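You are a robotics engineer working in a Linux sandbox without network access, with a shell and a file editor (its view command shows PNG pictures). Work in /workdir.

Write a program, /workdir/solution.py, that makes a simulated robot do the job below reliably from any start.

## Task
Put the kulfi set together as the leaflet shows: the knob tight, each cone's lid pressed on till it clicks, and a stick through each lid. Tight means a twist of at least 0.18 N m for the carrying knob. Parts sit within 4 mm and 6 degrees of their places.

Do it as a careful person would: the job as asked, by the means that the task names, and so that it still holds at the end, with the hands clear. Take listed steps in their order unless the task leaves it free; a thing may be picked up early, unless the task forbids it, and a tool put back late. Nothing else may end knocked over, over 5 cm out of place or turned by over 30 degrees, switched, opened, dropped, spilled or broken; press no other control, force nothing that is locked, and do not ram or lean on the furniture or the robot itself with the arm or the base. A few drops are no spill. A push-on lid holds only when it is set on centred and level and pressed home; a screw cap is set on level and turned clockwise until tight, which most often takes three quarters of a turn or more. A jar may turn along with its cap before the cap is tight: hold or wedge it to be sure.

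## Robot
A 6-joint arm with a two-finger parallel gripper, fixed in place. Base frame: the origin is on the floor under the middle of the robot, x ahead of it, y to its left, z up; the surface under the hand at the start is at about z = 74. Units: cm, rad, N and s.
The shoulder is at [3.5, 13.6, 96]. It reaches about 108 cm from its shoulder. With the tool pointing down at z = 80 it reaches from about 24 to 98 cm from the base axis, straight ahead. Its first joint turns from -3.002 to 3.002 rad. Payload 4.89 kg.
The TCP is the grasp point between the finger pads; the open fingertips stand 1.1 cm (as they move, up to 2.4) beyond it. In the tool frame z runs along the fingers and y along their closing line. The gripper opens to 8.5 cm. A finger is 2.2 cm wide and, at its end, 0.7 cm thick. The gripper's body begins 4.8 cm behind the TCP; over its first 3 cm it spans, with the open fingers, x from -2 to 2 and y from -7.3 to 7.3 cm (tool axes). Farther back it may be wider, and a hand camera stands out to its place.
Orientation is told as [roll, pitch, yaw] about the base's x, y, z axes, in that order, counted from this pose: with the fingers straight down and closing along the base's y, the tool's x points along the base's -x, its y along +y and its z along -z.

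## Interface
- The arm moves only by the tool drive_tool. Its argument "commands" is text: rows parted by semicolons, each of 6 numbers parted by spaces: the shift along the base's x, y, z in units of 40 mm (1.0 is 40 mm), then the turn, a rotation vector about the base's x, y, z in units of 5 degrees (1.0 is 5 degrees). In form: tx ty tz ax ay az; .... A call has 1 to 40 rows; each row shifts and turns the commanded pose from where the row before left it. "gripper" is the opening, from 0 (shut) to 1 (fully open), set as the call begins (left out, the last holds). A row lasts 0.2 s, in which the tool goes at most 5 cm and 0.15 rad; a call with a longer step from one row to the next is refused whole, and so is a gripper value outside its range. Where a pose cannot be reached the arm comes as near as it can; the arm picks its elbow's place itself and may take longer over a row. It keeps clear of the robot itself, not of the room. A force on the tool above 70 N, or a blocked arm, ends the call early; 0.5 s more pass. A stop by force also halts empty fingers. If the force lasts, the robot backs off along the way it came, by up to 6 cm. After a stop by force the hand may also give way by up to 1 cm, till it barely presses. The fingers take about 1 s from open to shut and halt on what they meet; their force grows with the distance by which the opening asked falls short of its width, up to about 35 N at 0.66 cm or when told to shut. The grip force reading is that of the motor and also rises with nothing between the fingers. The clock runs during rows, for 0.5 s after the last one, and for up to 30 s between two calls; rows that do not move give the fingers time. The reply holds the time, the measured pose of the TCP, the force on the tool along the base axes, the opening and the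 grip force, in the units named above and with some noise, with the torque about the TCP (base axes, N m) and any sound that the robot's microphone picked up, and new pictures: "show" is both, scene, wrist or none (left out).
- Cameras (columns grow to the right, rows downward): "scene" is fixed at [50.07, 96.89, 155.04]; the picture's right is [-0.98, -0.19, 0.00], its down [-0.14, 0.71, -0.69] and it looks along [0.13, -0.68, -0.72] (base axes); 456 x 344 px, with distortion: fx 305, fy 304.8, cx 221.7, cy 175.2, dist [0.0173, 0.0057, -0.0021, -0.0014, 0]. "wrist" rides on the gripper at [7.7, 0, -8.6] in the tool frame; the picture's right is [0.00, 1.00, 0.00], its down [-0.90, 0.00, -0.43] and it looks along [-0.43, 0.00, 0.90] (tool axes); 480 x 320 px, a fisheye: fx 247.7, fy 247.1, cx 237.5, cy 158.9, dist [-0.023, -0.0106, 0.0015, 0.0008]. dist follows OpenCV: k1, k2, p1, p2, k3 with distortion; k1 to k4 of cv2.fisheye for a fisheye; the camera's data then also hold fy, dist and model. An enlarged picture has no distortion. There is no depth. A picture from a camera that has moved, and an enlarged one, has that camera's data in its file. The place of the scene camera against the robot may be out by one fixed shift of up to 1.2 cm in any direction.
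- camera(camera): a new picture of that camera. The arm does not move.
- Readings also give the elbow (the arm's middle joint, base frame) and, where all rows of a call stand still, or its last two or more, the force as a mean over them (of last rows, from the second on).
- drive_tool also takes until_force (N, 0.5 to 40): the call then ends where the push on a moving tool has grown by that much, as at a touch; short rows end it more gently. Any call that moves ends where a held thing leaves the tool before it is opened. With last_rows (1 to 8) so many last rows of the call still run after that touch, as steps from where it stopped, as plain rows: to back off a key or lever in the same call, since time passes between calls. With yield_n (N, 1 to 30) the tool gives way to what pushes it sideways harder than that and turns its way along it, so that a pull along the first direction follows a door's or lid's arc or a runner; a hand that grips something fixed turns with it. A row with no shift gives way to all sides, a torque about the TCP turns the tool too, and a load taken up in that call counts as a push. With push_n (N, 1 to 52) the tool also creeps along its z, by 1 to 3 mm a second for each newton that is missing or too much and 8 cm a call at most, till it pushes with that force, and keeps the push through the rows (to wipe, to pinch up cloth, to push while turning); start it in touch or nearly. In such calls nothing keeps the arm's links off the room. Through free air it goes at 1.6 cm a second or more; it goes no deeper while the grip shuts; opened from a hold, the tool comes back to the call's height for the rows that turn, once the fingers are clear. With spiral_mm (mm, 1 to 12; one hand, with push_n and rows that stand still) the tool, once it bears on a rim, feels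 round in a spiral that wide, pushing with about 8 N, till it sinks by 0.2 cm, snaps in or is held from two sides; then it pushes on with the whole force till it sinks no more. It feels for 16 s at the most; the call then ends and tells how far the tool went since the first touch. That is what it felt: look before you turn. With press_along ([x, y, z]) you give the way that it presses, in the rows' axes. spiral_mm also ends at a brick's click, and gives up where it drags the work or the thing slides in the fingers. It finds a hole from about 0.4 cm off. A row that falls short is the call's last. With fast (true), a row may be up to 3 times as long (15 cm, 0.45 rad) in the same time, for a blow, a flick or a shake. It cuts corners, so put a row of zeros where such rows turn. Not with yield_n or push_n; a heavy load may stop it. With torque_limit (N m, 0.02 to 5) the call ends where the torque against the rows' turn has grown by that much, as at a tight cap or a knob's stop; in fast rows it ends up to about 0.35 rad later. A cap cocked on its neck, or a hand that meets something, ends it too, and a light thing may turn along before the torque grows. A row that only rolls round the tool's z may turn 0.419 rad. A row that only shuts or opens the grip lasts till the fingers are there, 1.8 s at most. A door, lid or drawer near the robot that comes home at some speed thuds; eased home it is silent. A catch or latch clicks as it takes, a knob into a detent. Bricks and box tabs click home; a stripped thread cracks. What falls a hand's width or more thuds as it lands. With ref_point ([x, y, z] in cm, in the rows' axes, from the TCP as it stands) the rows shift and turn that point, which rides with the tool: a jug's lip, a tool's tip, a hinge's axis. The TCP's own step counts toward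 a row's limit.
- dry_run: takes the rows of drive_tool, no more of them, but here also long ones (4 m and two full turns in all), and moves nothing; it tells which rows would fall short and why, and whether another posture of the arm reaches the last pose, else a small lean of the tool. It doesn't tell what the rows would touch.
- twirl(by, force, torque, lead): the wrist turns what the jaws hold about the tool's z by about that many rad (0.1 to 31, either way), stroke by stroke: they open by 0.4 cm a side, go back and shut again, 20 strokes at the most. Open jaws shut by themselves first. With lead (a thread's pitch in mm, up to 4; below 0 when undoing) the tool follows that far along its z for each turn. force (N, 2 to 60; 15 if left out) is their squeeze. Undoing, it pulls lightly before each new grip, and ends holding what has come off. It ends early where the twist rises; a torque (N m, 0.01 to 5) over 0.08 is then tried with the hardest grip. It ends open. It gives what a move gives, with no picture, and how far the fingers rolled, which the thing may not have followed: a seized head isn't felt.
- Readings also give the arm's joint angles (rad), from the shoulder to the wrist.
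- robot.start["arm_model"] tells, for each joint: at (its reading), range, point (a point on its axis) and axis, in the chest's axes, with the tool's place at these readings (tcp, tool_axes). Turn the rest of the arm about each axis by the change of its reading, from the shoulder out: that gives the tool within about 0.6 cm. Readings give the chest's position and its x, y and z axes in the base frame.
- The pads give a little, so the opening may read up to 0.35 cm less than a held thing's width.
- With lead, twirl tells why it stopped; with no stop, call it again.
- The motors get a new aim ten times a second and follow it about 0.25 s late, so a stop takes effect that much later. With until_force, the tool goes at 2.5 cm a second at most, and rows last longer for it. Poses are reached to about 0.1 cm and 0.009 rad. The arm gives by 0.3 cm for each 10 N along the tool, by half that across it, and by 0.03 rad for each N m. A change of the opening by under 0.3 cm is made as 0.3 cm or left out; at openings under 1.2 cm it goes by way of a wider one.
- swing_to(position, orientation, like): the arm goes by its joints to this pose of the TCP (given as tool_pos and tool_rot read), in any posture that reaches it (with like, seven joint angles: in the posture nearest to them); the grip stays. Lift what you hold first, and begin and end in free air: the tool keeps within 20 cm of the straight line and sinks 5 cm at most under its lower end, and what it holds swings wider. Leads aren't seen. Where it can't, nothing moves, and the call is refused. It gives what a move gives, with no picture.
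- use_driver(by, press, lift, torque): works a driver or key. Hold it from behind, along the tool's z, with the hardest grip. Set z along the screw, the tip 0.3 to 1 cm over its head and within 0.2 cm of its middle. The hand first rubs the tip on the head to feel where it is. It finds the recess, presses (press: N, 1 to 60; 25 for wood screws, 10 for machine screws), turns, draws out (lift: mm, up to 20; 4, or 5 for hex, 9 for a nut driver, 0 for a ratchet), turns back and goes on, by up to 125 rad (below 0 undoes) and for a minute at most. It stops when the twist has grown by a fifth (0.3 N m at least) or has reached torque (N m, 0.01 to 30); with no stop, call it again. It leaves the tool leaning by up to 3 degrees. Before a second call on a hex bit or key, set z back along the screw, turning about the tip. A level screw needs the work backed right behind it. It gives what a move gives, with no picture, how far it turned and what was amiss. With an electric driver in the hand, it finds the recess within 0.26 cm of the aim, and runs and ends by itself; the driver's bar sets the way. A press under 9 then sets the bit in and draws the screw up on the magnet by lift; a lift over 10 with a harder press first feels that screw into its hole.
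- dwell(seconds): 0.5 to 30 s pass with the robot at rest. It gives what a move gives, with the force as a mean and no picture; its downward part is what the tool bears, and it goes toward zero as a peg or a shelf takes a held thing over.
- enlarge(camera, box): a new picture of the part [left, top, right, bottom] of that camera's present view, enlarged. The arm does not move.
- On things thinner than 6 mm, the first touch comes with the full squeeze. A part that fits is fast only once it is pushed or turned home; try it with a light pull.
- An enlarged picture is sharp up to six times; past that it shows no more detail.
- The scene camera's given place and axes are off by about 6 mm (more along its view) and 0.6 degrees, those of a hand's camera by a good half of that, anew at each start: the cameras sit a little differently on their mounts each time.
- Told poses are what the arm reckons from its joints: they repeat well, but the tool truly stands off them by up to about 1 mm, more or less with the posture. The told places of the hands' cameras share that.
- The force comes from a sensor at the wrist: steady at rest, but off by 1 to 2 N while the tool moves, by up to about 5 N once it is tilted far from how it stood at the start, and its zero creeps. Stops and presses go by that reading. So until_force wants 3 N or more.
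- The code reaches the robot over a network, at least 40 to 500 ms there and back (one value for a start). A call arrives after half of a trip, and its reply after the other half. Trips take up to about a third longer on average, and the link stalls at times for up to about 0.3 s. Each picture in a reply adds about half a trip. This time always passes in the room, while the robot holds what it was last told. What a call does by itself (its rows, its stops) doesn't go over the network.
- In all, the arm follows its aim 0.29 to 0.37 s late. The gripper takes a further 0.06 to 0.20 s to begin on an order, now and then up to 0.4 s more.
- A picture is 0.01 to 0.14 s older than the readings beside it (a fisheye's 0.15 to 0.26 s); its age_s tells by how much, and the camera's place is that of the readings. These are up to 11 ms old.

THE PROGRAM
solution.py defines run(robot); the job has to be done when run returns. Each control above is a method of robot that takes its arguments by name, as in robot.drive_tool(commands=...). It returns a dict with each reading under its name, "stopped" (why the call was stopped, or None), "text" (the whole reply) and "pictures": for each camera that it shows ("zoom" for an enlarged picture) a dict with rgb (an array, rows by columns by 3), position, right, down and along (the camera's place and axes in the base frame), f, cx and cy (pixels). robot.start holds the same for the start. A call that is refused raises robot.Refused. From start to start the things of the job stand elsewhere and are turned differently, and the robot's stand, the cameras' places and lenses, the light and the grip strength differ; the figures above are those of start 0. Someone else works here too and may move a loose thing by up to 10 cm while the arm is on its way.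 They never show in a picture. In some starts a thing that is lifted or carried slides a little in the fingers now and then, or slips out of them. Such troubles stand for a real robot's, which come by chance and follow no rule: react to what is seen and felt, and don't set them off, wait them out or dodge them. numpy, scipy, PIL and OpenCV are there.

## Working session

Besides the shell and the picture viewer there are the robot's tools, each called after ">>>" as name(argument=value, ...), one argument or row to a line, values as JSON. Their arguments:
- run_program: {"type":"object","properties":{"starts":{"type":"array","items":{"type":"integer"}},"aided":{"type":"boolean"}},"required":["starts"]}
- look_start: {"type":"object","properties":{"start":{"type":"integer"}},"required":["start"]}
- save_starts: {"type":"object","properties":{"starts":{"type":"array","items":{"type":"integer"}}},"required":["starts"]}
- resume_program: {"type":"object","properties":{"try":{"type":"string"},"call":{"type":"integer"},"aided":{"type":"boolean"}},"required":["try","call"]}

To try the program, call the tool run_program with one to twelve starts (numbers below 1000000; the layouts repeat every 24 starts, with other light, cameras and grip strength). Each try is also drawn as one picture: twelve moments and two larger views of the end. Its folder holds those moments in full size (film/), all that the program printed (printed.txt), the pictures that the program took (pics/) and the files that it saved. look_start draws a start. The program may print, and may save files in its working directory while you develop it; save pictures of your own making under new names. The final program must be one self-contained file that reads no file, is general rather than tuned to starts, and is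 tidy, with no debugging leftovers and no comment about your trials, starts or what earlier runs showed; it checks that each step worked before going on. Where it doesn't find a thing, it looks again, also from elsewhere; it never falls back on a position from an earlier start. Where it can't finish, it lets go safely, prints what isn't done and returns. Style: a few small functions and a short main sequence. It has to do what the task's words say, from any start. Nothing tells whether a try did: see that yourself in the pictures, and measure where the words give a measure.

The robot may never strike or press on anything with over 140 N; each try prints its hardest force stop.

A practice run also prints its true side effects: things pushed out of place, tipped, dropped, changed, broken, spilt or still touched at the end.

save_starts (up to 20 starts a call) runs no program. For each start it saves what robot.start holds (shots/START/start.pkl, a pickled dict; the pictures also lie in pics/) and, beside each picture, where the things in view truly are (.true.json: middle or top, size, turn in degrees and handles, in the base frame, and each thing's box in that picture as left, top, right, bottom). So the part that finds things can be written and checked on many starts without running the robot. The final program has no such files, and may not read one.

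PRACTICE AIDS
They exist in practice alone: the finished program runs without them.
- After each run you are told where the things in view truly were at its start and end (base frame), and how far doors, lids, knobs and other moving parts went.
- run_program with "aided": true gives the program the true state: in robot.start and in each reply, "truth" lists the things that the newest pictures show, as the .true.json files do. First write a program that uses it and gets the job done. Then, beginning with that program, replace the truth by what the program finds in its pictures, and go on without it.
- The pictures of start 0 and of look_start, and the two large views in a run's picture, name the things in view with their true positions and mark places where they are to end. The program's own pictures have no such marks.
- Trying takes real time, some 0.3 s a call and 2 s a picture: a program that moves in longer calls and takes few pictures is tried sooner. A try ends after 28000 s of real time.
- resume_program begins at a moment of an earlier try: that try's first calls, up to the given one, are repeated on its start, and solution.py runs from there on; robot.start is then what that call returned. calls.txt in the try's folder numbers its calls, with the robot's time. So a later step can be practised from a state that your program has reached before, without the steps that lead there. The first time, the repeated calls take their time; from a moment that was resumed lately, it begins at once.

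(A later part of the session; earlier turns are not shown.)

```bash
cd /workdir; python3 -c "
import json,pickle,collections,numpy as np
for s in range(24):
    T={}
    for c in ('scene','wrist'):
        for t in json.load(open(f'shots/{s}/pics/000_{c}.true.json'))['things']:
            T[(t['name'],tuple(t['centre']))]=t
    by=collections.defaultdict(list)
    for t in T.values(): by[t['name']].append(t)
    d=pickle.load(open(f'shots/{s}/start.pkl','rb'))
    print('==',s,d['tool_pos'],d['chest position'])
    for n,l in by.items():
        if n=='bamboo stick':
            print('  ',n,len(l),l[0]['size'],l[0]['foot_top_z'],np.mean([t['centre'] for t in l],0).round(1),l[0]['yaw'],[t['tilt'] for t in l])
        else: print('  ',n,l[0]['size'],l[0]['foot_top_z'],[(t['centre'][0],t['centre'][1])+((t['yaw'],) if 'cone'!=n[-4:] else ()) for t in l])
"
```

```text
== 0 [48.26, 21.42, 110.33] [0.04, 0.01, 96.01]
   carrier base [20.8, 16.8, 10.3] [74.0, 84.3] [(53.9, 18.4, -26.0)]
   cone rack [19.6, 15.6, 7.9] [74.0, 81.9] [(55.6, 46.0, 57.0)]
   kulfi cone [4.3, 4.3, 8.2] [74.0, 82.2] [(90.2, 13.7), (96.6, -6.9), (68.0, -4.9), (64.4, -19.4), (81.2, 32.7), (74.1, -23.6)]
   bamboo stick 6 [0.4, 0.4, 14.0] [74.5, 88.5] [90.  35.7 81.5] -80.0 [2, 2, 2, 2, 2, 2]
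   carrying knob [3.1, 3.1, 3.0] [74.0, 77.0] [(55.3, 68.1, 107.0)]
   cone lid [5.2, 5.2, 2.0] [74.0, 76.0] [(56.1, -5.2, 153.0)]
== 1 [51.65, 31.29, 106.22] [0.01, 0.01, 96.0]
   carrier base [20.8, 16.8, 10.3] [74.0, 84.3] [(62.7, 28.2, -88.0)]
   cone rack [19.6, 15.6, 7.9] [74.0, 81.9] [(56.8, 57.6, -3.0)]
   kulfi cone [4.3, 4.3, 8.2] [74.0, 82.2] [(71.5, 10.7), (78.3, 3.1), (86.7, -2.9), (77.4, 30.4), (83.0, 19.5), (69.6, -17.8)]
   bamboo stick 6 [0.4, 0.4, 14.0] [74.5, 88.5] [79.2 46.2 81.5] -119.0 [2, 2, 2, 2, 2, 2]
   carrying knob [3.1, 3.1, 3.0] [74.0, 77.0] [(49.3, 43.2, -167.0)]
   cone lid [5.2, 5.2, 2.0] [74.0, 76.0] [(54.9, -13.2, 99.0)]
== 2 [49.4, -7.94, 105.99] [-0.0, 0.0, 95.99]
   carrier base [20.8, 16.8, 10.3] [74.0, 84.3] [(45.8, 31.1, 176.0)]
   cone rack [19.6, 15.6, 7.9] [74.0, 81.9] [(64.4, 54.7, 88.0)]
   kulfi cone [4.3, 4.3, 8.2] [74.0, 82.2] [(88.9, -2.0), (70.2, 1.3), (85.9, 26.4), (67.7, 20.7), (76.1, 24.7), (78.9, 4.9)]
   bamboo stick 6 [0.4, 0.4, 14.0] [74.5, 88.5] [82.5 49.9 81.5] -95.0 [2, 2, 2, 2, 2, 2]
   carrying knob [3.1, 3.1, 3.0] [74.0, 77.0] [(52.6, 52.6, 146.0)]
   cone lid [5.2, 5.2, 2.0] [74.0, 76.0] [(59.7, -14.1, 124.0)]
== 3 [54.71, -12.19, 112.13] [-0.0, -0.0, 95.99]
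   carrier base [20.8, 16.8, 10.3] [74.0, 84.3] [(66.4, 17.2, 88.0)]
   cone rack [19.6, 15.6, 7.9] [74.0, 81.9] [(56.0, 45.0, -95.0)]
   kulfi cone [4.3, 4.3, 8.2] [74.0, 82.2] [(75.1, 33.6), (45.6, 1.1), (38.0, -8.4), (67.0, -21.2), (52.2, 12.7), (85.4, -5.1)]
   bamboo stick 6 [0.4, 0.4, 14.0] [74.5, 88.5] [73.1 53.2 81.5] -97.0 [2, 2, 2, 2, 2, 2]
   carrying knob [3.1, 3.1, 3.0] [74.0, 77.0] [(81.8, 63.9, 60.0)]
   cone lid [5.2, 5.2, 2.0] [74.0, 76.0] [(58.8, -3.5, -64.0)]
== 4 [51.97, -26.73, 106.1] [-0.01, -0.02, 96.01]
   carrier base [20.8, 16.8, 10.3] [74.0, 84.3] [(82.2, 28.3, -97.0)]
   cone rack [19.6, 15.6, 7.9] [74.0, 81.9] [(57.6, 49.9, 36.0)]
   kulfi cone [4.3, 4.3, 8.2] [74.0, 82.2] [(66.9, 15.2), (54.6, -9.8), (83.6, -16.3), (76.3, 4.1), (72.3, -3.7), (72.4, -12.1)]
   bamboo stick 6 [0.4, 0.4, 14.0] [74.5, 88.5] [85.8 49.5 81.5] -111.0 [2, 2, 2, 2, 2, 2]
   carrying knob [3.1, 3.1, 3.0] [74.0, 77.0] [(65.6, 69.6, -146.0)]
   cone lid [5.2, 5.2, 2.0] [74.0, 76.0] [(44.2, 5.4, 65.0)]
== 5 [47.15, 21.14, 104.31] [0.02, -0.0, 96.01]
   carrier base [20.8, 16.8, 10.3] [74.0, 84.3] [(66.7, 12.8, -85.0)]
   cone rack [19.6, 15.6, 7.9] [74.0, 81.9] [(53.9, 40.8, 141.0)]
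   kulfi cone [4.3, 4.3, 8.2] [74.0, 82.2] [(41.3, -10.5), (50.9, 5.3), (77.6, -5.7), (81.2, -17.4), (85.2, 3.6), (89.2, -7.2)]
   bamboo stick 6 [0.4, 0.4, 14.0] [74.5, 88.5] [79.3 40.4 81.5] -81.0 [2, 2, 2, 2, 2, 2]
   carrying knob [3.1, 3.1, 3.0] [74.0, 77.0] [(68.1, 57.1, 62.0)]
   cone lid [5.2, 5.2, 2.0] [74.0, 76.0] [(39.0, 3.2, 139.0)]
== 6 [55.71, 24.72, 110.44] [0.01, 0.01, 96.02]
   carrier base [20.8, 16.8, 10.3] [74.0, 84.3] [(77.1, 17.7, -88.0)]
   cone rack [19.6, 15.6, 7.9] [74.0, 81.9] [(62.4, 48.0, -30.0)]
   kulfi cone [4.3, 4.3, 8.2] [74.0, 82.2] [(96.3, 27.8), (56.0, -3.2), (67.4, -25.8), (96.4, 4.8), (70.2, -8.7), (78.0, -7.8)]
   bamboo stick 6 [0.4, 0.4, 14.0] [74.5, 88.5] [84.4 37.6 81.5] -58.0 [2, 2, 2, 2, 2, 2]
   carrying knob [3.1, 3.1, 3.0] [74.0, 77.0] [(94.5, 47.7, 35.0)]
   cone lid [5.2, 5.2, 2.0] [74.0, 76.0] [(59.5, 15.0, -87.0)]
== 7 [61.12, 12.31, 106.16] [-0.02, -0.01, 96.0]
   carrier base [20.8, 16.8, 10.3] [74.0, 84.3] [(62.3, 24.3, 9.0)]
   cone rack [19.6, 15.6, 7.9] [74.0, 81.9] [(56.5, 47.4, -92.0)]
   kulfi cone [4.3, 4.3, 8.2] [74.0, 82.2] [(69.0, -20.4), (79.5, 21.3), (40.2, 4.1), (68.9, -0.6), (57.5, -8.8), (85.0, -13.9)]
   bamboo stick 6 [0.4, 0.4, 14.0] [74.5, 88.5] [83.3 48.3 81.5] -77.0 [2, 2, 2, 2, 2, 2]
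   carrying knob [3.1, 3.1, 3.0] [74.0, 77.0] [(70.1, 50.2, 70.0)]
   cone lid [5.2, 5.2, 2.0] [74.0, 76.0] [(52.4, 7.7, 33.0)]
== 8 [53.69, 10.81, 110.7] [0.01, -0.01, 95.99]
   carrier base [20.8, 16.8, 10.3] [74.0, 84.3] [(64.6, 13.8, -81.0)]
   cone rack [19.6, 15.6, 7.9] [74.0, 81.9] [(52.1, 47.5, 162.0)]
   kulfi cone [4.3, 4.3, 8.2] [74.0, 82.2] [(62.7, -7.2), (74.3, -7.5), (77.4, -23.3), (83.8, 28.2), (83.0, 18.7), (85.8, -25.1)]
   bamboo stick 6 [0.4, 0.4, 14.0] [74.5, 88.5] [73.1 42.2 81.5] -93.0 [2, 2, 2, 2, 2, 2]
   carrying knob [3.1, 3.1, 3.0] [74.0, 77.0] [(85.6, 35.9, -133.0)]
   cone lid [5.2, 5.2, 2.0] [74.0, 76.0] [(82.9, 5.5, -103.0)]
== 9 [55.26, -9.39, 111.63] [-0.0, 0.01, 96.0]
   carrier base [20.8, 16.8, 10.3] [74.0, 84.3] [(81.9, 23.1, 180.0)]
   cone rack [19.6, 15.6, 7.9] [74.0, 81.9] [(52.7, 39.0, 16.0)]
   kulfi cone [4.3, 4.3, 8.2] [74.0, 82.2] [(64.4, 9.6), (55.7, 6.7), (81.9, -30.2), (63.2, -7.3), (74.1, 9.0), (95.9, -10.8)]
   bamboo stick 6 [0.4, 0.4, 14.0] [74.5, 88.5] [88.3 40.9 81.5] -77.0 [2, 2, 2, 2, 2, 2]
   carrying knob [3.1, 3.1, 3.0] [74.0, 77.0] [(62.0, 60.3, -77.0)]
   cone lid [5.2, 5.2, 2.0] [74.0, 76.0] [(82.8, -5.9, -32.0)]
== 10 [46.06, -20.37, 102.05] [0.0, 0.02, 96.0]
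   carrier base [20.8, 16.8, 10.3] [74.0, 84.3] [(68.3, 23.5, -82.0)]
   cone rack [19.6, 15.6, 7.9] [74.0, 81.9] [(65.2, 49.5, -69.0)]
   kulfi cone [4.3, 4.3, 8.2] [74.0, 82.2] [(84.8, 33.0), (51.5, 0.1), (92.2, 12.3), (94.6, 33.4), (87.3, -4.8), (93.8, 5.0)]
   bamboo stick 6 [0.4, 0.4, 14.0] [74.5, 88.5] [82.8 46.2 81.5] -97.0 [2, 2, 2, 2, 2, 2]
   carrying knob [3.1, 3.1, 3.0] [74.0, 77.0] [(93.2, 52.3, 91.0)]
   cone lid [5.2, 5.2, 2.0] [74.0, 76.0] [(68.9, 2.1, 18.0)]
== 11 [39.85, -18.66, 104.61] [-0.0, 0.0, 96.01]
   carrier base [20.8, 16.8, 10.3] [74.0, 84.3] [(60.9, 17.9, 40.0)]
   cone rack [19.6, 15.6, 7.9] [74.0, 81.9] [(56.9, 44.2, -22.0)]
   kulfi cone [4.3, 4.3, 8.2] [74.0, 82.2] [(63.1, -24.1), (86.2, -0.7), (57.7, -5.7), (80.1, 14.7), (70.7, 0.1), (74.8, -28.1)]
   bamboo stick 6 [0.4, 0.4, 14.0] [74.5, 88.5] [83.4 38.3 81.5] -79.0 [2, 2, 2, 2, 2, 2]
   carrying knob [3.1, 3.1, 3.0] [74.0, 77.0] [(87.2, 51.6, -127.0)]
   cone lid [5.2, 5.2, 2.0] [74.0, 76.0] [(74.5, -14.7, 85.0)]
== 12 [42.57, 31.26, 104.77] [-0.01, -0.0, 96.01]
   carrier base [20.8, 16.8, 10.3] [74.0, 84.3] [(60.9, 18.5, -86.0)]
   cone rack [19.6, 15.6, 7.9] [74.0, 81.9] [(61.7, 55.6, -140.0)]
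   kulfi cone [4.3, 4.3, 8.2] [74.0, 82.2] [(75.5, 16.7), (84.2, 20.1), (94.0, -11.6), (83.5, 9.0), (67.5, -13.5), (79.5, -15.2)]
   bamboo stick 6 [0.4, 0.4, 14.0] [74.5, 88.5] [79.1 33.2 81.5] -112.0 [2, 2, 2, 2, 2, 2]
   carrying knob [3.1, 3.1, 3.0] [74.0, 77.0] [(43.5, 16.3, -137.0)]
   cone lid [5.2, 5.2, 2.0] [74.0, 76.0] [(81.5, -5.6, 55.0)]
== 13 [32.32, 34.07, 110.78] [-0.01, 0.01, 96.01]
   carrier base [20.8, 16.8, 10.3] [74.0, 84.3] [(55.0, 20.7, -152.0)]
   cone rack [19.6, 15.6, 7.9] [74.0, 81.9] [(45.1, 49.5, 162.0)]
   kulfi cone [4.3, 4.3, 8.2] [74.0, 82.2] [(82.6, 0.4), (75.7, -9.0), (83.4, -10.1), (34.5, 12.1), (69.1, -28.4), (72.2, 13.4)]
   bamboo stick 6 [0.4, 0.4, 14.0] [74.5, 88.5] [74.2 46.  81.5] -91.0 [2, 2, 2, 2, 2, 2]
   carrying knob [3.1, 3.1, 3.0] [74.0, 77.0] [(76.0, 59.4, 101.0)]
   cone lid [5.2, 5.2, 2.0] [74.0, 76.0] [(78.6, 21.8, 42.0)]
== 14 [56.57, -2.81, 106.9] [0.01, -0.01, 96.01]
   carrier base [20.8, 16.8, 10.3] [74.0, 84.3] [(62.9, 23.7, 158.0)]
   cone rack [19.6, 15.6, 7.9] [74.0, 81.9] [(50.0, 51.7, -145.0)]
   kulfi cone [4.3, 4.3, 8.2] [74.0, 82.2] [(39.6, 8.7), (58.7, -13.4), (67.6, -25.5), (70.5, -10.3), (80.2, 25.3), (56.3, -24.6)]
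   bamboo stick 6 [0.4, 0.4, 14.0] [74.5, 88.5] [77.9 45.7 81.5] -87.0 [2, 2, 2, 2, 2, 2]
   carrying knob [3.1, 3.1, 3.0] [74.0, 77.0] [(77.4, 61.2, 165.0)]
   cone lid [5.2, 5.2, 2.0] [74.0, 76.0] [(49.0, -0.2, -133.0)]
== 15 [61.83, 14.97, 110.11] [0.01, -0.01, 95.99]
   carrier base [20.8, 16.8, 10.3] [74.0, 84.3] [(54.1, 18.4, 88.0)]
   cone rack [19.6, 15.6, 7.9] [74.0, 81.9] [(56.5, 42.8, 165.0)]
   kulfi cone [4.3, 4.3, 8.2] [74.0, 82.2] [(69.4, 16.8), (70.4, 6.8), (43.5, -21.8), (71.5, -5.5), (55.9, -8.0), (80.0, -0.8)]
   bamboo stick 6 [0.4, 0.4, 14.0] [74.5, 88.5] [75.2 35.  81.5] -71.0 [2, 2, 2, 2, 2, 2]
   carrying knob [3.1, 3.1, 3.0] [74.0, 77.0] [(74.1, 47.8, 121.0)]
   cone lid [5.2, 5.2, 2.0] [74.0, 76.0] [(46.1, -3.7, -129.0)]
== 16 [55.69, 6.51, 103.11] [-0.01, 0.0, 95.99]
   carrier base [20.8, 16.8, 10.3] [74.0, 84.3] [(67.5, 20.1, -94.0)]
   cone rack [19.6, 15.6, 7.9] [74.0, 81.9] [(53.6, 49.1, -54.0)]
   kulfi cone [4.3, 4.3, 8.2] [74.0, 82.2] [(75.0, 1.8), (83.9, 2.1), (59.4, 2.8), (76.9, 38.4), (56.0, -7.5), (81.9, 12.3)]
   bamboo stick 6 [0.4, 0.4, 14.0] [74.5, 88.5] [77.8 52.9 81.5] -92.0 [2, 2, 2, 2, 2, 2]
   carrying knob [3.1, 3.1, 3.0] [74.0, 77.0] [(61.2, 66.1, 56.0)]
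   cone lid [5.2, 5.2, 2.0] [74.0, 76.0] [(40.8, -4.8, -24.0)]
== 17 [43.62, 36.74, 107.22] [0.01, 0.0, 96.0]
   carrier base [20.8, 16.8, 10.3] [74.0, 84.3] [(78.3, 29.6, 5.0)]
   cone rack [19.6, 15.6, 7.9] [74.0, 81.9] [(78.8, 73.7, -83.0)]
   kulfi cone [4.3, 4.3, 8.2] [74.0, 82.2] [(62.6, 38.1), (80.3, 14.1), (91.3, -1.7), (59.6, 25.3), (85.1, 6.6), (82.6, -5.2)]
   bamboo stick 6 [0.4, 0.4, 14.0] [74.5, 88.5] [77.2 51.9 81.5] -113.0 [2, 2, 2, 2, 2, 2]
   carrying knob [3.1, 3.1, 3.0] [74.0, 77.0] [(55.2, 45.6, 31.0)]
   cone lid [5.2, 5.2, 2.0] [74.0, 76.0] [(80.1, -15.2, -48.0)]
== 18 [45.26, -6.64, 104.78] [0.02, -0.0, 95.99]
   carrier base [20.8, 16.8, 10.3] [74.0, 84.3] [(63.1, 18.8, -85.0)]
   cone rack [19.6, 15.6, 7.9] [74.0, 81.9] [(60.8, 58.0, 174.0)]
   kulfi cone [4.3, 4.3, 8.2] [74.0, 82.2] [(74.4, -0.7), (71.2, -11.5), (81.1, -1.4), (78.9, 21.5), (89.2, -9.4), (67.5, -22.0)]
   bamboo stick 6 [0.4, 0.4, 14.0] [74.5, 88.5] [80.8 39.8 81.5] -65.0 [2, 2, 2, 2, 2, 2]
   carrying knob [3.1, 3.1, 3.0] [74.0, 77.0] [(50.6, 35.1, -48.0)]
   cone lid [5.2, 5.2, 2.0] [74.0, 76.0] [(65.3, -0.6, -92.0)]
== 19 [46.88, -20.13, 102.36] [-0.01, 0.0, 95.98]
   carrier base [20.8, 16.8, 10.3] [74.0, 84.3] [(59.6, 21.9, 0.0)]
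   cone rack [19.6, 15.6, 7.9] [74.0, 81.9] [(55.5, 44.2, 23.0)]
   kulfi cone [4.3, 4.3, 8.2] [74.0, 82.2] [(55.7, -27.4), (76.4, 11.2), (91.8, -26.1), (91.1, 13.8), (82.3, -18.5), (90.0, -5.7)]
   bamboo stick 6 [0.4, 0.4, 14.0] [74.5, 88.5] [77.8 26.9 81.5] -63.0 [2, 2, 2, 2, 2, 2]
   carrying knob [3.1, 3.1, 3.0] [74.0, 77.0] [(74.0, 63.8, 10.0)]
   cone lid [5.2, 5.2, 2.0] [74.0, 76.0] [(58.5, 5.7, -56.0)]
== 20 [54.16, 23.02, 106.05] [0.01, 0.01, 96.0]
   carrier base [20.8, 16.8, 10.3] [74.0, 84.3] [(58.4, 17.4, 1.0)]
   cone rack [19.6, 15.6, 7.9] [74.0, 81.9] [(53.4, 41.3, -83.0)]
   kulfi cone [4.3, 4.3, 8.2] [74.0, 82.2] [(48.8, -3.3), (58.7, -17.5), (74.5, 5.4), (79.6, -27.4), (95.5, -4.9), (43.6, -16.5)]
   bamboo stick 6 [0.4, 0.4, 14.0] [74.5, 88.5] [78.2 44.1 81.5] -85.0 [2, 2, 2, 2, 2, 2]
   carrying knob [3.1, 3.1, 3.0] [74.0, 77.0] [(90.6, 52.5, 163.0)]
   cone lid [5.2, 5.2, 2.0] [74.0, 76.0] [(57.6, -7.9, -156.0)]
== 21 [54.82, 11.55, 108.42] [0.01, -0.01, 96.01]
   carrier base [20.8, 16.8, 10.3] [74.0, 84.3] [(64.1, 38.6, 78.0)]
   cone rack [19.6, 15.6, 7.9] [74.0, 81.9] [(51.8, 74.5, 19.0)]
   kulfi cone [4.3, 4.3, 8.2] [74.0, 82.2] [(59.3, 20.6), (80.8, 25.9), (68.3, -17.0), (81.6, 14.3), (81.8, 34.1), (93.2, -8.1)]
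   bamboo stick 6 [0.4, 0.4, 14.0] [74.5, 88.5] [86.  52.8 81.5] -115.0 [2, 2, 2, 2, 2, 2]
   carrying knob [3.1, 3.1, 3.0] [74.0, 77.0] [(49.8, 31.4, 58.0)]
   cone lid [5.2, 5.2, 2.0] [74.0, 76.0] [(51.6, 19.4, -169.0)]
== 22 [50.98, 31.69, 105.28] [0.01, 0.0, 96.01]
   carrier base [20.8, 16.8, 10.3] [74.0, 84.3] [(66.0, 25.4, -81.0)]
   cone rack [19.6, 15.6, 7.9] [74.0, 81.9] [(81.3, 66.3, 31.0)]
   kulfi cone [4.3, 4.3, 8.2] [74.0, 82.2] [(46.0, 24.2), (45.5, 17.2), (88.3, -7.2), (77.7, -5.9), (53.5, 6.0), (92.1, 3.6)]
   bamboo stick 6 [0.4, 0.4, 14.0] [74.5, 88.5] [77.  45.  81.5] -100.0 [2, 2, 2, 2, 2, 2]
   carrying knob [3.1, 3.1, 3.0] [74.0, 77.0] [(54.8, 54.7, -158.0)]
   cone lid [5.2, 5.2, 2.0] [74.0, 76.0] [(66.5, 2.6, 166.0)]
== 23 [55.22, 9.06, 104.45] [0.01, 0.01, 96.01]
   carrier base [20.8, 16.8, 10.3] [74.0, 84.3] [(72.3, 13.3, -92.0)]
   cone rack [19.6, 15.6, 7.9] [74.0, 81.9] [(61.0, 43.6, -121.0)]
   kulfi cone [4.3, 4.3, 8.2] [74.0, 82.2] [(87.7, -2.2), (51.8, -7.7), (95.9, -11.4), (92.6, 24.1), (79.0, -19.9), (90.4, -26.6)]
   bamboo stick 6 [0.4, 0.4, 14.0] [74.5, 88.5] [91.3 36.7 81.5] -110.0 [2, 2, 2, 2, 2, 2]
   carrying knob [3.1, 3.1, 3.0] [74.0, 77.0] [(64.9, 65.8, -12.0)]
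   cone lid [5.2, 5.2, 2.0] [74.0, 76.0] [(50.4, 2.6, -91.0)]
```

```bash
cd /workdir; cat > solution.py <<'E'
import numpy as np, cv2, pickle
from scipy.spatial.transform import Rotation as Rot

def rows_to(r, pos, rpy, step=4.5, astep=0.14):
    d = np.array(pos) - r['tool_pos']
    w = (Rot.from_euler('xyz', rpy) * Rot.from_euler('xyz', r['tool_rot']).inv()).as_rotvec()
    n = int(max(1, np.ceil(np.linalg.norm(d) / step), np.ceil(np.linalg.norm(w) / astep)))
    row = ' '.join('%.5f' % v for v in np.r_[d / n / 4, np.degrees(w) / n / 5])
    return ';'.join([row] * n)

def run(robot):
    r = robot.start
    print(r['truth'])
    def z(cam, box):
        o = robot.enlarge(camera=cam, box=box)
        p = o['pictures']['zoom']
        print({k: (v if k != 'rgb' else v.shape) for k, v in p.items()}, o['text'])
    z('scene', [235, 0, 410, 175])
    z('scene', [240, 0, 330, 90])
    z('scene', [300, 50, 400, 130])
    z('scene', [240, 55, 320, 135])
    z('scene', [165, 120, 250, 205])
    z('scene', [90, 70, 180, 140])
    z('scene', [195, 45, 245, 120])
    z('scene', [250, 160, 330, 210])
    z('scene', [150, 185, 230, 235])
    z('scene', [120, 130, 150, 160])
    z('wrist', [160, 100, 290, 200])
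    z('wrist', [330, 70, 430, 190])
    z('wrist', [160, 50, 210, 100])
    r = robot.drive_tool(commands=rows_to(r, [58, 28, 100], [0, 0, 0]), show='wrist')
    print(r['text']); print(r.keys())
E
```

```text
(no output)
```

>>> run_program(
  starts=[1],
  aided=true,
)

```text
start 1: the program ran to its end; ended at 4 s after 14 calls; force stops 0; side effects: none; picture: runs/004_start1/film.png
truly, at the start (base frame, cm): carrier base middle [62.7, 28.2, 79.1], turned -88.0 degrees; cone rack middle [56.8, 57.6, 77.9], turned -3.0 degrees; kulfi cone middle [71.5, 10.7, 78.1], turned -5.0 degrees; bamboo stick middle [79.5, 50.5, 81.5], turned -119.0 degrees; kulfi cone middle [78.3, 3.1, 78.1], turned -171.0 degrees; bamboo stick middle [77.5, 47.0, 81.5], turned -119.0 degrees; kulfi cone middle [86.7, -2.9, 78.1], turned 33.0 degrees; bamboo stick middle [75.6, 43.5, 81.5], turned -119.0 degrees; kulfi cone middle [77.4, 30.4, 78.1], turned 27.0 degrees; bamboo stick middle [83.0, 49.0, 81.5], turned -119.0 degrees; kulfi cone middle [83.0, 19.5, 78.1], turned -100.0 degrees; bamboo stick middle [80.8, 45.2, 81.5], turned -119.0 degrees; kulfi cone middle [69.6, -17.8, 78.1], turned -33.0 degrees; bamboo stick middle [79.1, 42.0, 81.5], turned -119.0 degrees; carrying knob middle [49.3, 43.2, 75.5], turned -167.0 degrees; cone lid middle [54.9, -13.2, 75.0], turned 99.0 degrees
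truly, at the end (base frame, cm): carrier base middle [62.7, 28.2, 79.1], turned -88.0 degrees; cone rack middle [56.8, 57.6, 77.9], turned -3.0 degrees; kulfi cone middle [71.5, 10.7, 78.1], turned -5.0 degrees; kulfi cone middle [78.3, 3.1, 78.1], turned -171.0 degrees; kulfi cone middle [86.7, -2.9, 78.1], turned 33.0 degrees; kulfi cone middle [77.4, 30.4, 78.1], turned 27.0 degrees; kulfi cone middle [83.0, 19.5, 78.1], turned -100.0 degrees; kulfi cone middle [69.6, -17.8, 78.1], turned -33.0 degrees; bamboo stick middle [79.1, 42.0, 81.5], turned -119.0 degrees; carrying knob middle [49.3, 43.2, 75.5], turned -167.0 degrees; cone lid middle [54.9, -13.2, 75.0], turned 99.0 degrees; cone lid middle [43.3, 1.2, 75.0], turned -18.0 degrees; cone lid middle [55.8, 12.0, 75.0], turned 108.0 degrees; cone lid middle [47.9, 22.5, 75.0], turned 146.0 degrees; cone lid middle [36.8, 15.7, 75.0], turned 76.0 degrees; cone lid middle [64.9, -10.1, 75.0], turned -168.0 degrees
wn
{'position': array([ 28.87, -29.91, 163.29]), 'right': array([ 0.8289, -0.5594,  0.    ]), 'down': array([-0.4596, -0.6809, -0.5702]), 'along': array([ 0.319 ,  0.4726, -0.8215]), 'f': 2297.7, 'cx': -161.7, 'cy': 117.4, 'age_s': 0.077, 'rgb': (347, 456, 3)} 5.70 times; it has an f, cx and cy of its own
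{'position': array([ 28.87, -29.91, 163.29]), 'right': array([ 0.8289, -0.5594,  0.    ]), 'down': array([-0.4596, -0.6809, -0.5702]), 'along': array([ 0.319 ,  0.4726, -0.8215]), 'f': 2300.2, 'cx': 408.6, 'cy': -25.6, 'age_s': 0.052, 'rgb': (347, 456, 3)} 5.71 times; it has an f, cx and cy of its own
{'position': array([ 28.87, -29.91, 163.29]), 'right': array([ 0.8289, -0.5594,  0.    ]), 'down': array([-0.4596, -0.6809, -0.5702]), 'along': array([ 0.319 ,  0.4726, -0.8215]), 'f': 4658.6, 'cx': 1228.6, 'cy': 522.1, 'age_s': 0.108, 'rgb': (347, 456, 3)} 11.56 times; it has an f, cx and cy of its own
{'position': array([ 43.87,  31.3 , 114.85]), 'right': array([-1.e-03,  1.e+00, -7.e-04]), 'down': array([0.9018, 0.0012, 0.4323]), 'along': array([ 4.323e-01, -3.000e-04, -9.018e-01]), 'f': 870.7, 'cx': 288.3, 'cy': 273.7, 'age_s': 0.196, 'rgb': (480, 480, 3)} 3.52 times; it has an f, cx and cy of its own
{'position': array([ 43.87,  31.3 , 114.85]), 'right': array([-1.e-03,  1.e+00, -7.e-04]), 'down': array([0.9018, 0.0012, 0.4322]), 'along': array([ 4.322e-01, -3.000e-04, -9.018e-01]), 'f': 690.8, 'cx': -273.3, 'cy': 357.1, 'age_s': 0.175, 'rgb': (480, 480, 3)} 2.79 times; it has an f, cx and cy of its own
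{'position': array([ 43.88,  31.3 , 114.85]), 'right': array([-1.e-03,  1.e+00, -7.e-04]), 'down': array([0.9018, 0.0012, 0.4323]), 'along': array([ 4.323e-01, -3.000e-04, -9.018e-01]), 'f': 1790.6, 'cx': 655.8, 'cy': 900.7, 'age_s': 0.194, 'rgb': (480, 480, 3)} 7.23 times; it has an f, cx and cy of its own
time_s: 4.0
tool_pos: [58.03, 27.96, 99.93]
tool_rot: [0.0, 0.002, 0.0]
ft_force: [-0.4, 0.1, -0.2]
torque: [-0.04, -0.05, 0.01]
width: 8.52
gripper_force: 0.1
joint angles: [0.264, 0.251, 0.0, 1.658, 1.908, 1.569, 0.264]
elbow: [15.99, 3.41, 137.21]
joints allow a turn about the tool's z of: [2.793, -3.316]
chest position: [0.02, 0.01, 96.0]
chest axes: [[1.0, -0.0001, -0.0001], [0.0001, 1.0, 0.0], [0.0001, 0.0, 1.0]]
dict_keys(['stopped', 'text', 'time_s', 'tool_pos', 'tool_rot', 'ft_force', 'torque', 'width', 'gripper_force', 'joint angles', 'elbow', "joints allow a turn about the tool's z of", 'chest position', 'chest axes', 'truth', 'pictures'])
```

```bash
cd /workdir; ls runs/004_start1 runs/004_start1/pics; head -c 1500 runs/004_start1/printed.txt; cat runs/004_start1/calls.txt; cat > mont.py <<'E'
import sys,cv2,numpy as np
def mont(ims,cols=4,scale=1):
    ims=[cv2.resize(i,None,fx=scale,fy=scale,interpolation=cv2.INTER_CUBIC) if scale!=1 else i for i in ims]
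    h=max(i.shape[0] for i in ims);w=max(i.shape[1] for i in ims)
    rows=(len(ims)+cols-1)//cols
    o=np.zeros((rows*h,cols*w,3),np.uint8)
    for k,i in enumerate(ims):
        o[k//cols*h:k//cols*h+i.shape[0],k%cols*w:k%cols*w+i.shape[1]]=i
    return o
if __name__=='__main__':
    out,cols,scale=sys.argv[1],int(sys.argv[2]),float(sys.argv[3])
    ims=[]
    for f in sys.argv[4:]:
        i=cv2.imread(f); cv2.putText(i,f.split('/')[-1][:-4],(3,12),0,0.4,(0,255,255),1); ims.append(i)
    cv2.imwrite(out,mont(ims,cols,scale))
E
P=runs/004_start1/pics; python3 mont.py v/a.png 2 2 $(ls $P/*zoom*.png | head -4);  python3 mont.py v/b.png 3 1.3 $(ls $P/*zoom*.png | tail -9)
```

```text
runs/004_start1:
calls.txt
film
film.png
pics
printed.txt
solution.py

runs/004_start1/pics:
000_scene.json
000_scene.png
000_wrist.json
000_wrist.png
001_zoom.json
001_zoom.png
002_zoom.json
002_zoom.png
003_zoom.json
003_zoom.png
004_zoom.json
004_zoom.png
005_zoom.json
005_zoom.png
006_zoom.json
006_zoom.png
007_zoom.json
007_zoom.png
008_zoom.json
008_zoom.png
009_zoom.json
009_zoom.png
010_zoom.json
010_zoom.png
011_zoom.json
011_zoom.png
012_zoom.json
012_zoom.png
013_zoom.json
013_zoom.png
014_wrist.json
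014_wrist.png
[{'name': 'carrier base', 'centre': [62.7, 28.2, 79.1], 'size': [20.8, 16.8, 10.3], 'yaw': -88.0, 'tilt': 0, 'foot_top_z': [74.0, 84.3]}, {'name': 'cone rack', 'centre': [56.8, 57.6, 77.9], 'size': [19.6, 15.6, 7.9], 'yaw': -3.0, 'tilt': 0, 'foot_top_z': [74.0, 81.9]}, {'name': 'kulfi cone', 'centre': [71.5, 10.7, 78.1], 'size': [4.3, 4.3, 8.2], 'yaw': -5.0, 'tilt': 0, 'foot_top_z': [74.0, 82.2]}, {'name': 'bamboo stick', 'centre': [79.5, 50.5, 81.5], 'size': [0.4, 0.4, 14.0], 'yaw': -119.0, 'tilt': 2, 'foot_top_z': [74.5, 88.5]}, {'name': 'kulfi cone', 'centre': [78.3, 3.1, 78.1], 'size': [4.3, 4.3, 8.2], 'yaw': -171.0, 'tilt': 0, 'foot_top_z': [74.0, 82.2]}, {'name': 'bamboo stick', 'centre': [77.5, 47.0, 81.5], 'size': [0.4, 0.4, 14.0], 'yaw': -119.0, 'tilt': 2, 'foot_top_z': [74.5, 88.5]}, {'name': 'kulfi cone', 'centre': [86.7, -2.9, 78.1], 'size': [4.3, 4.3, 8.2], 'yaw': 33.0, 'tilt': 0, 'foot_top_z': [74.0, 82.2]}, {'name': 'bamboo stick', 'centre': [75.6, 43.5, 81.5], 'size': [0.4, 0.4, 14.0], 'yaw': -119.0, 'tilt': 2, 'foot_top_z': [74.5, 88.5]}, {'name': 'kulfi cone', 'centre': [77.4, 30.4, 78.1], 'size': [4.3, 4.3, 8.2], 'yaw': 27.0, 'tilt': 0, 'foot_top_z': [74.0, 82.2]}, {'name': 'bamboo stick', 'centre': [83.0, 49.0, 81.5], 'size': [0.4, 0.4, 14.0], 'yaw': -119.0, 'tilt': 2, 'foot_top_z': [74.5, 88.5]}, {'name': 'kulfi cone', 'centre': [83.0, 19.5, 78.1], 'size': [4.3, 4.3, 8.2], 'yaw': -100.0, 'tilt': 0, 'foot_top_z': [74.0, 82.2]}, {'name': 'bamboo stick', 'ce1 0.1 s enlarge
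2 0.2 s enlarge
3 0.5 s enlarge
4 0.7 s enlarge
5 0.9 s enlarge
6 1.1 s enlarge
7 1.3 s enlarge
8 1.5 s enlarge
9 1.8 s enlarge
10 2.0 s enlarge
11 2.2 s enlarge
12 2.4 s enlarge
13 2.6 s enlarge
14 4.0 s drive_tool
```

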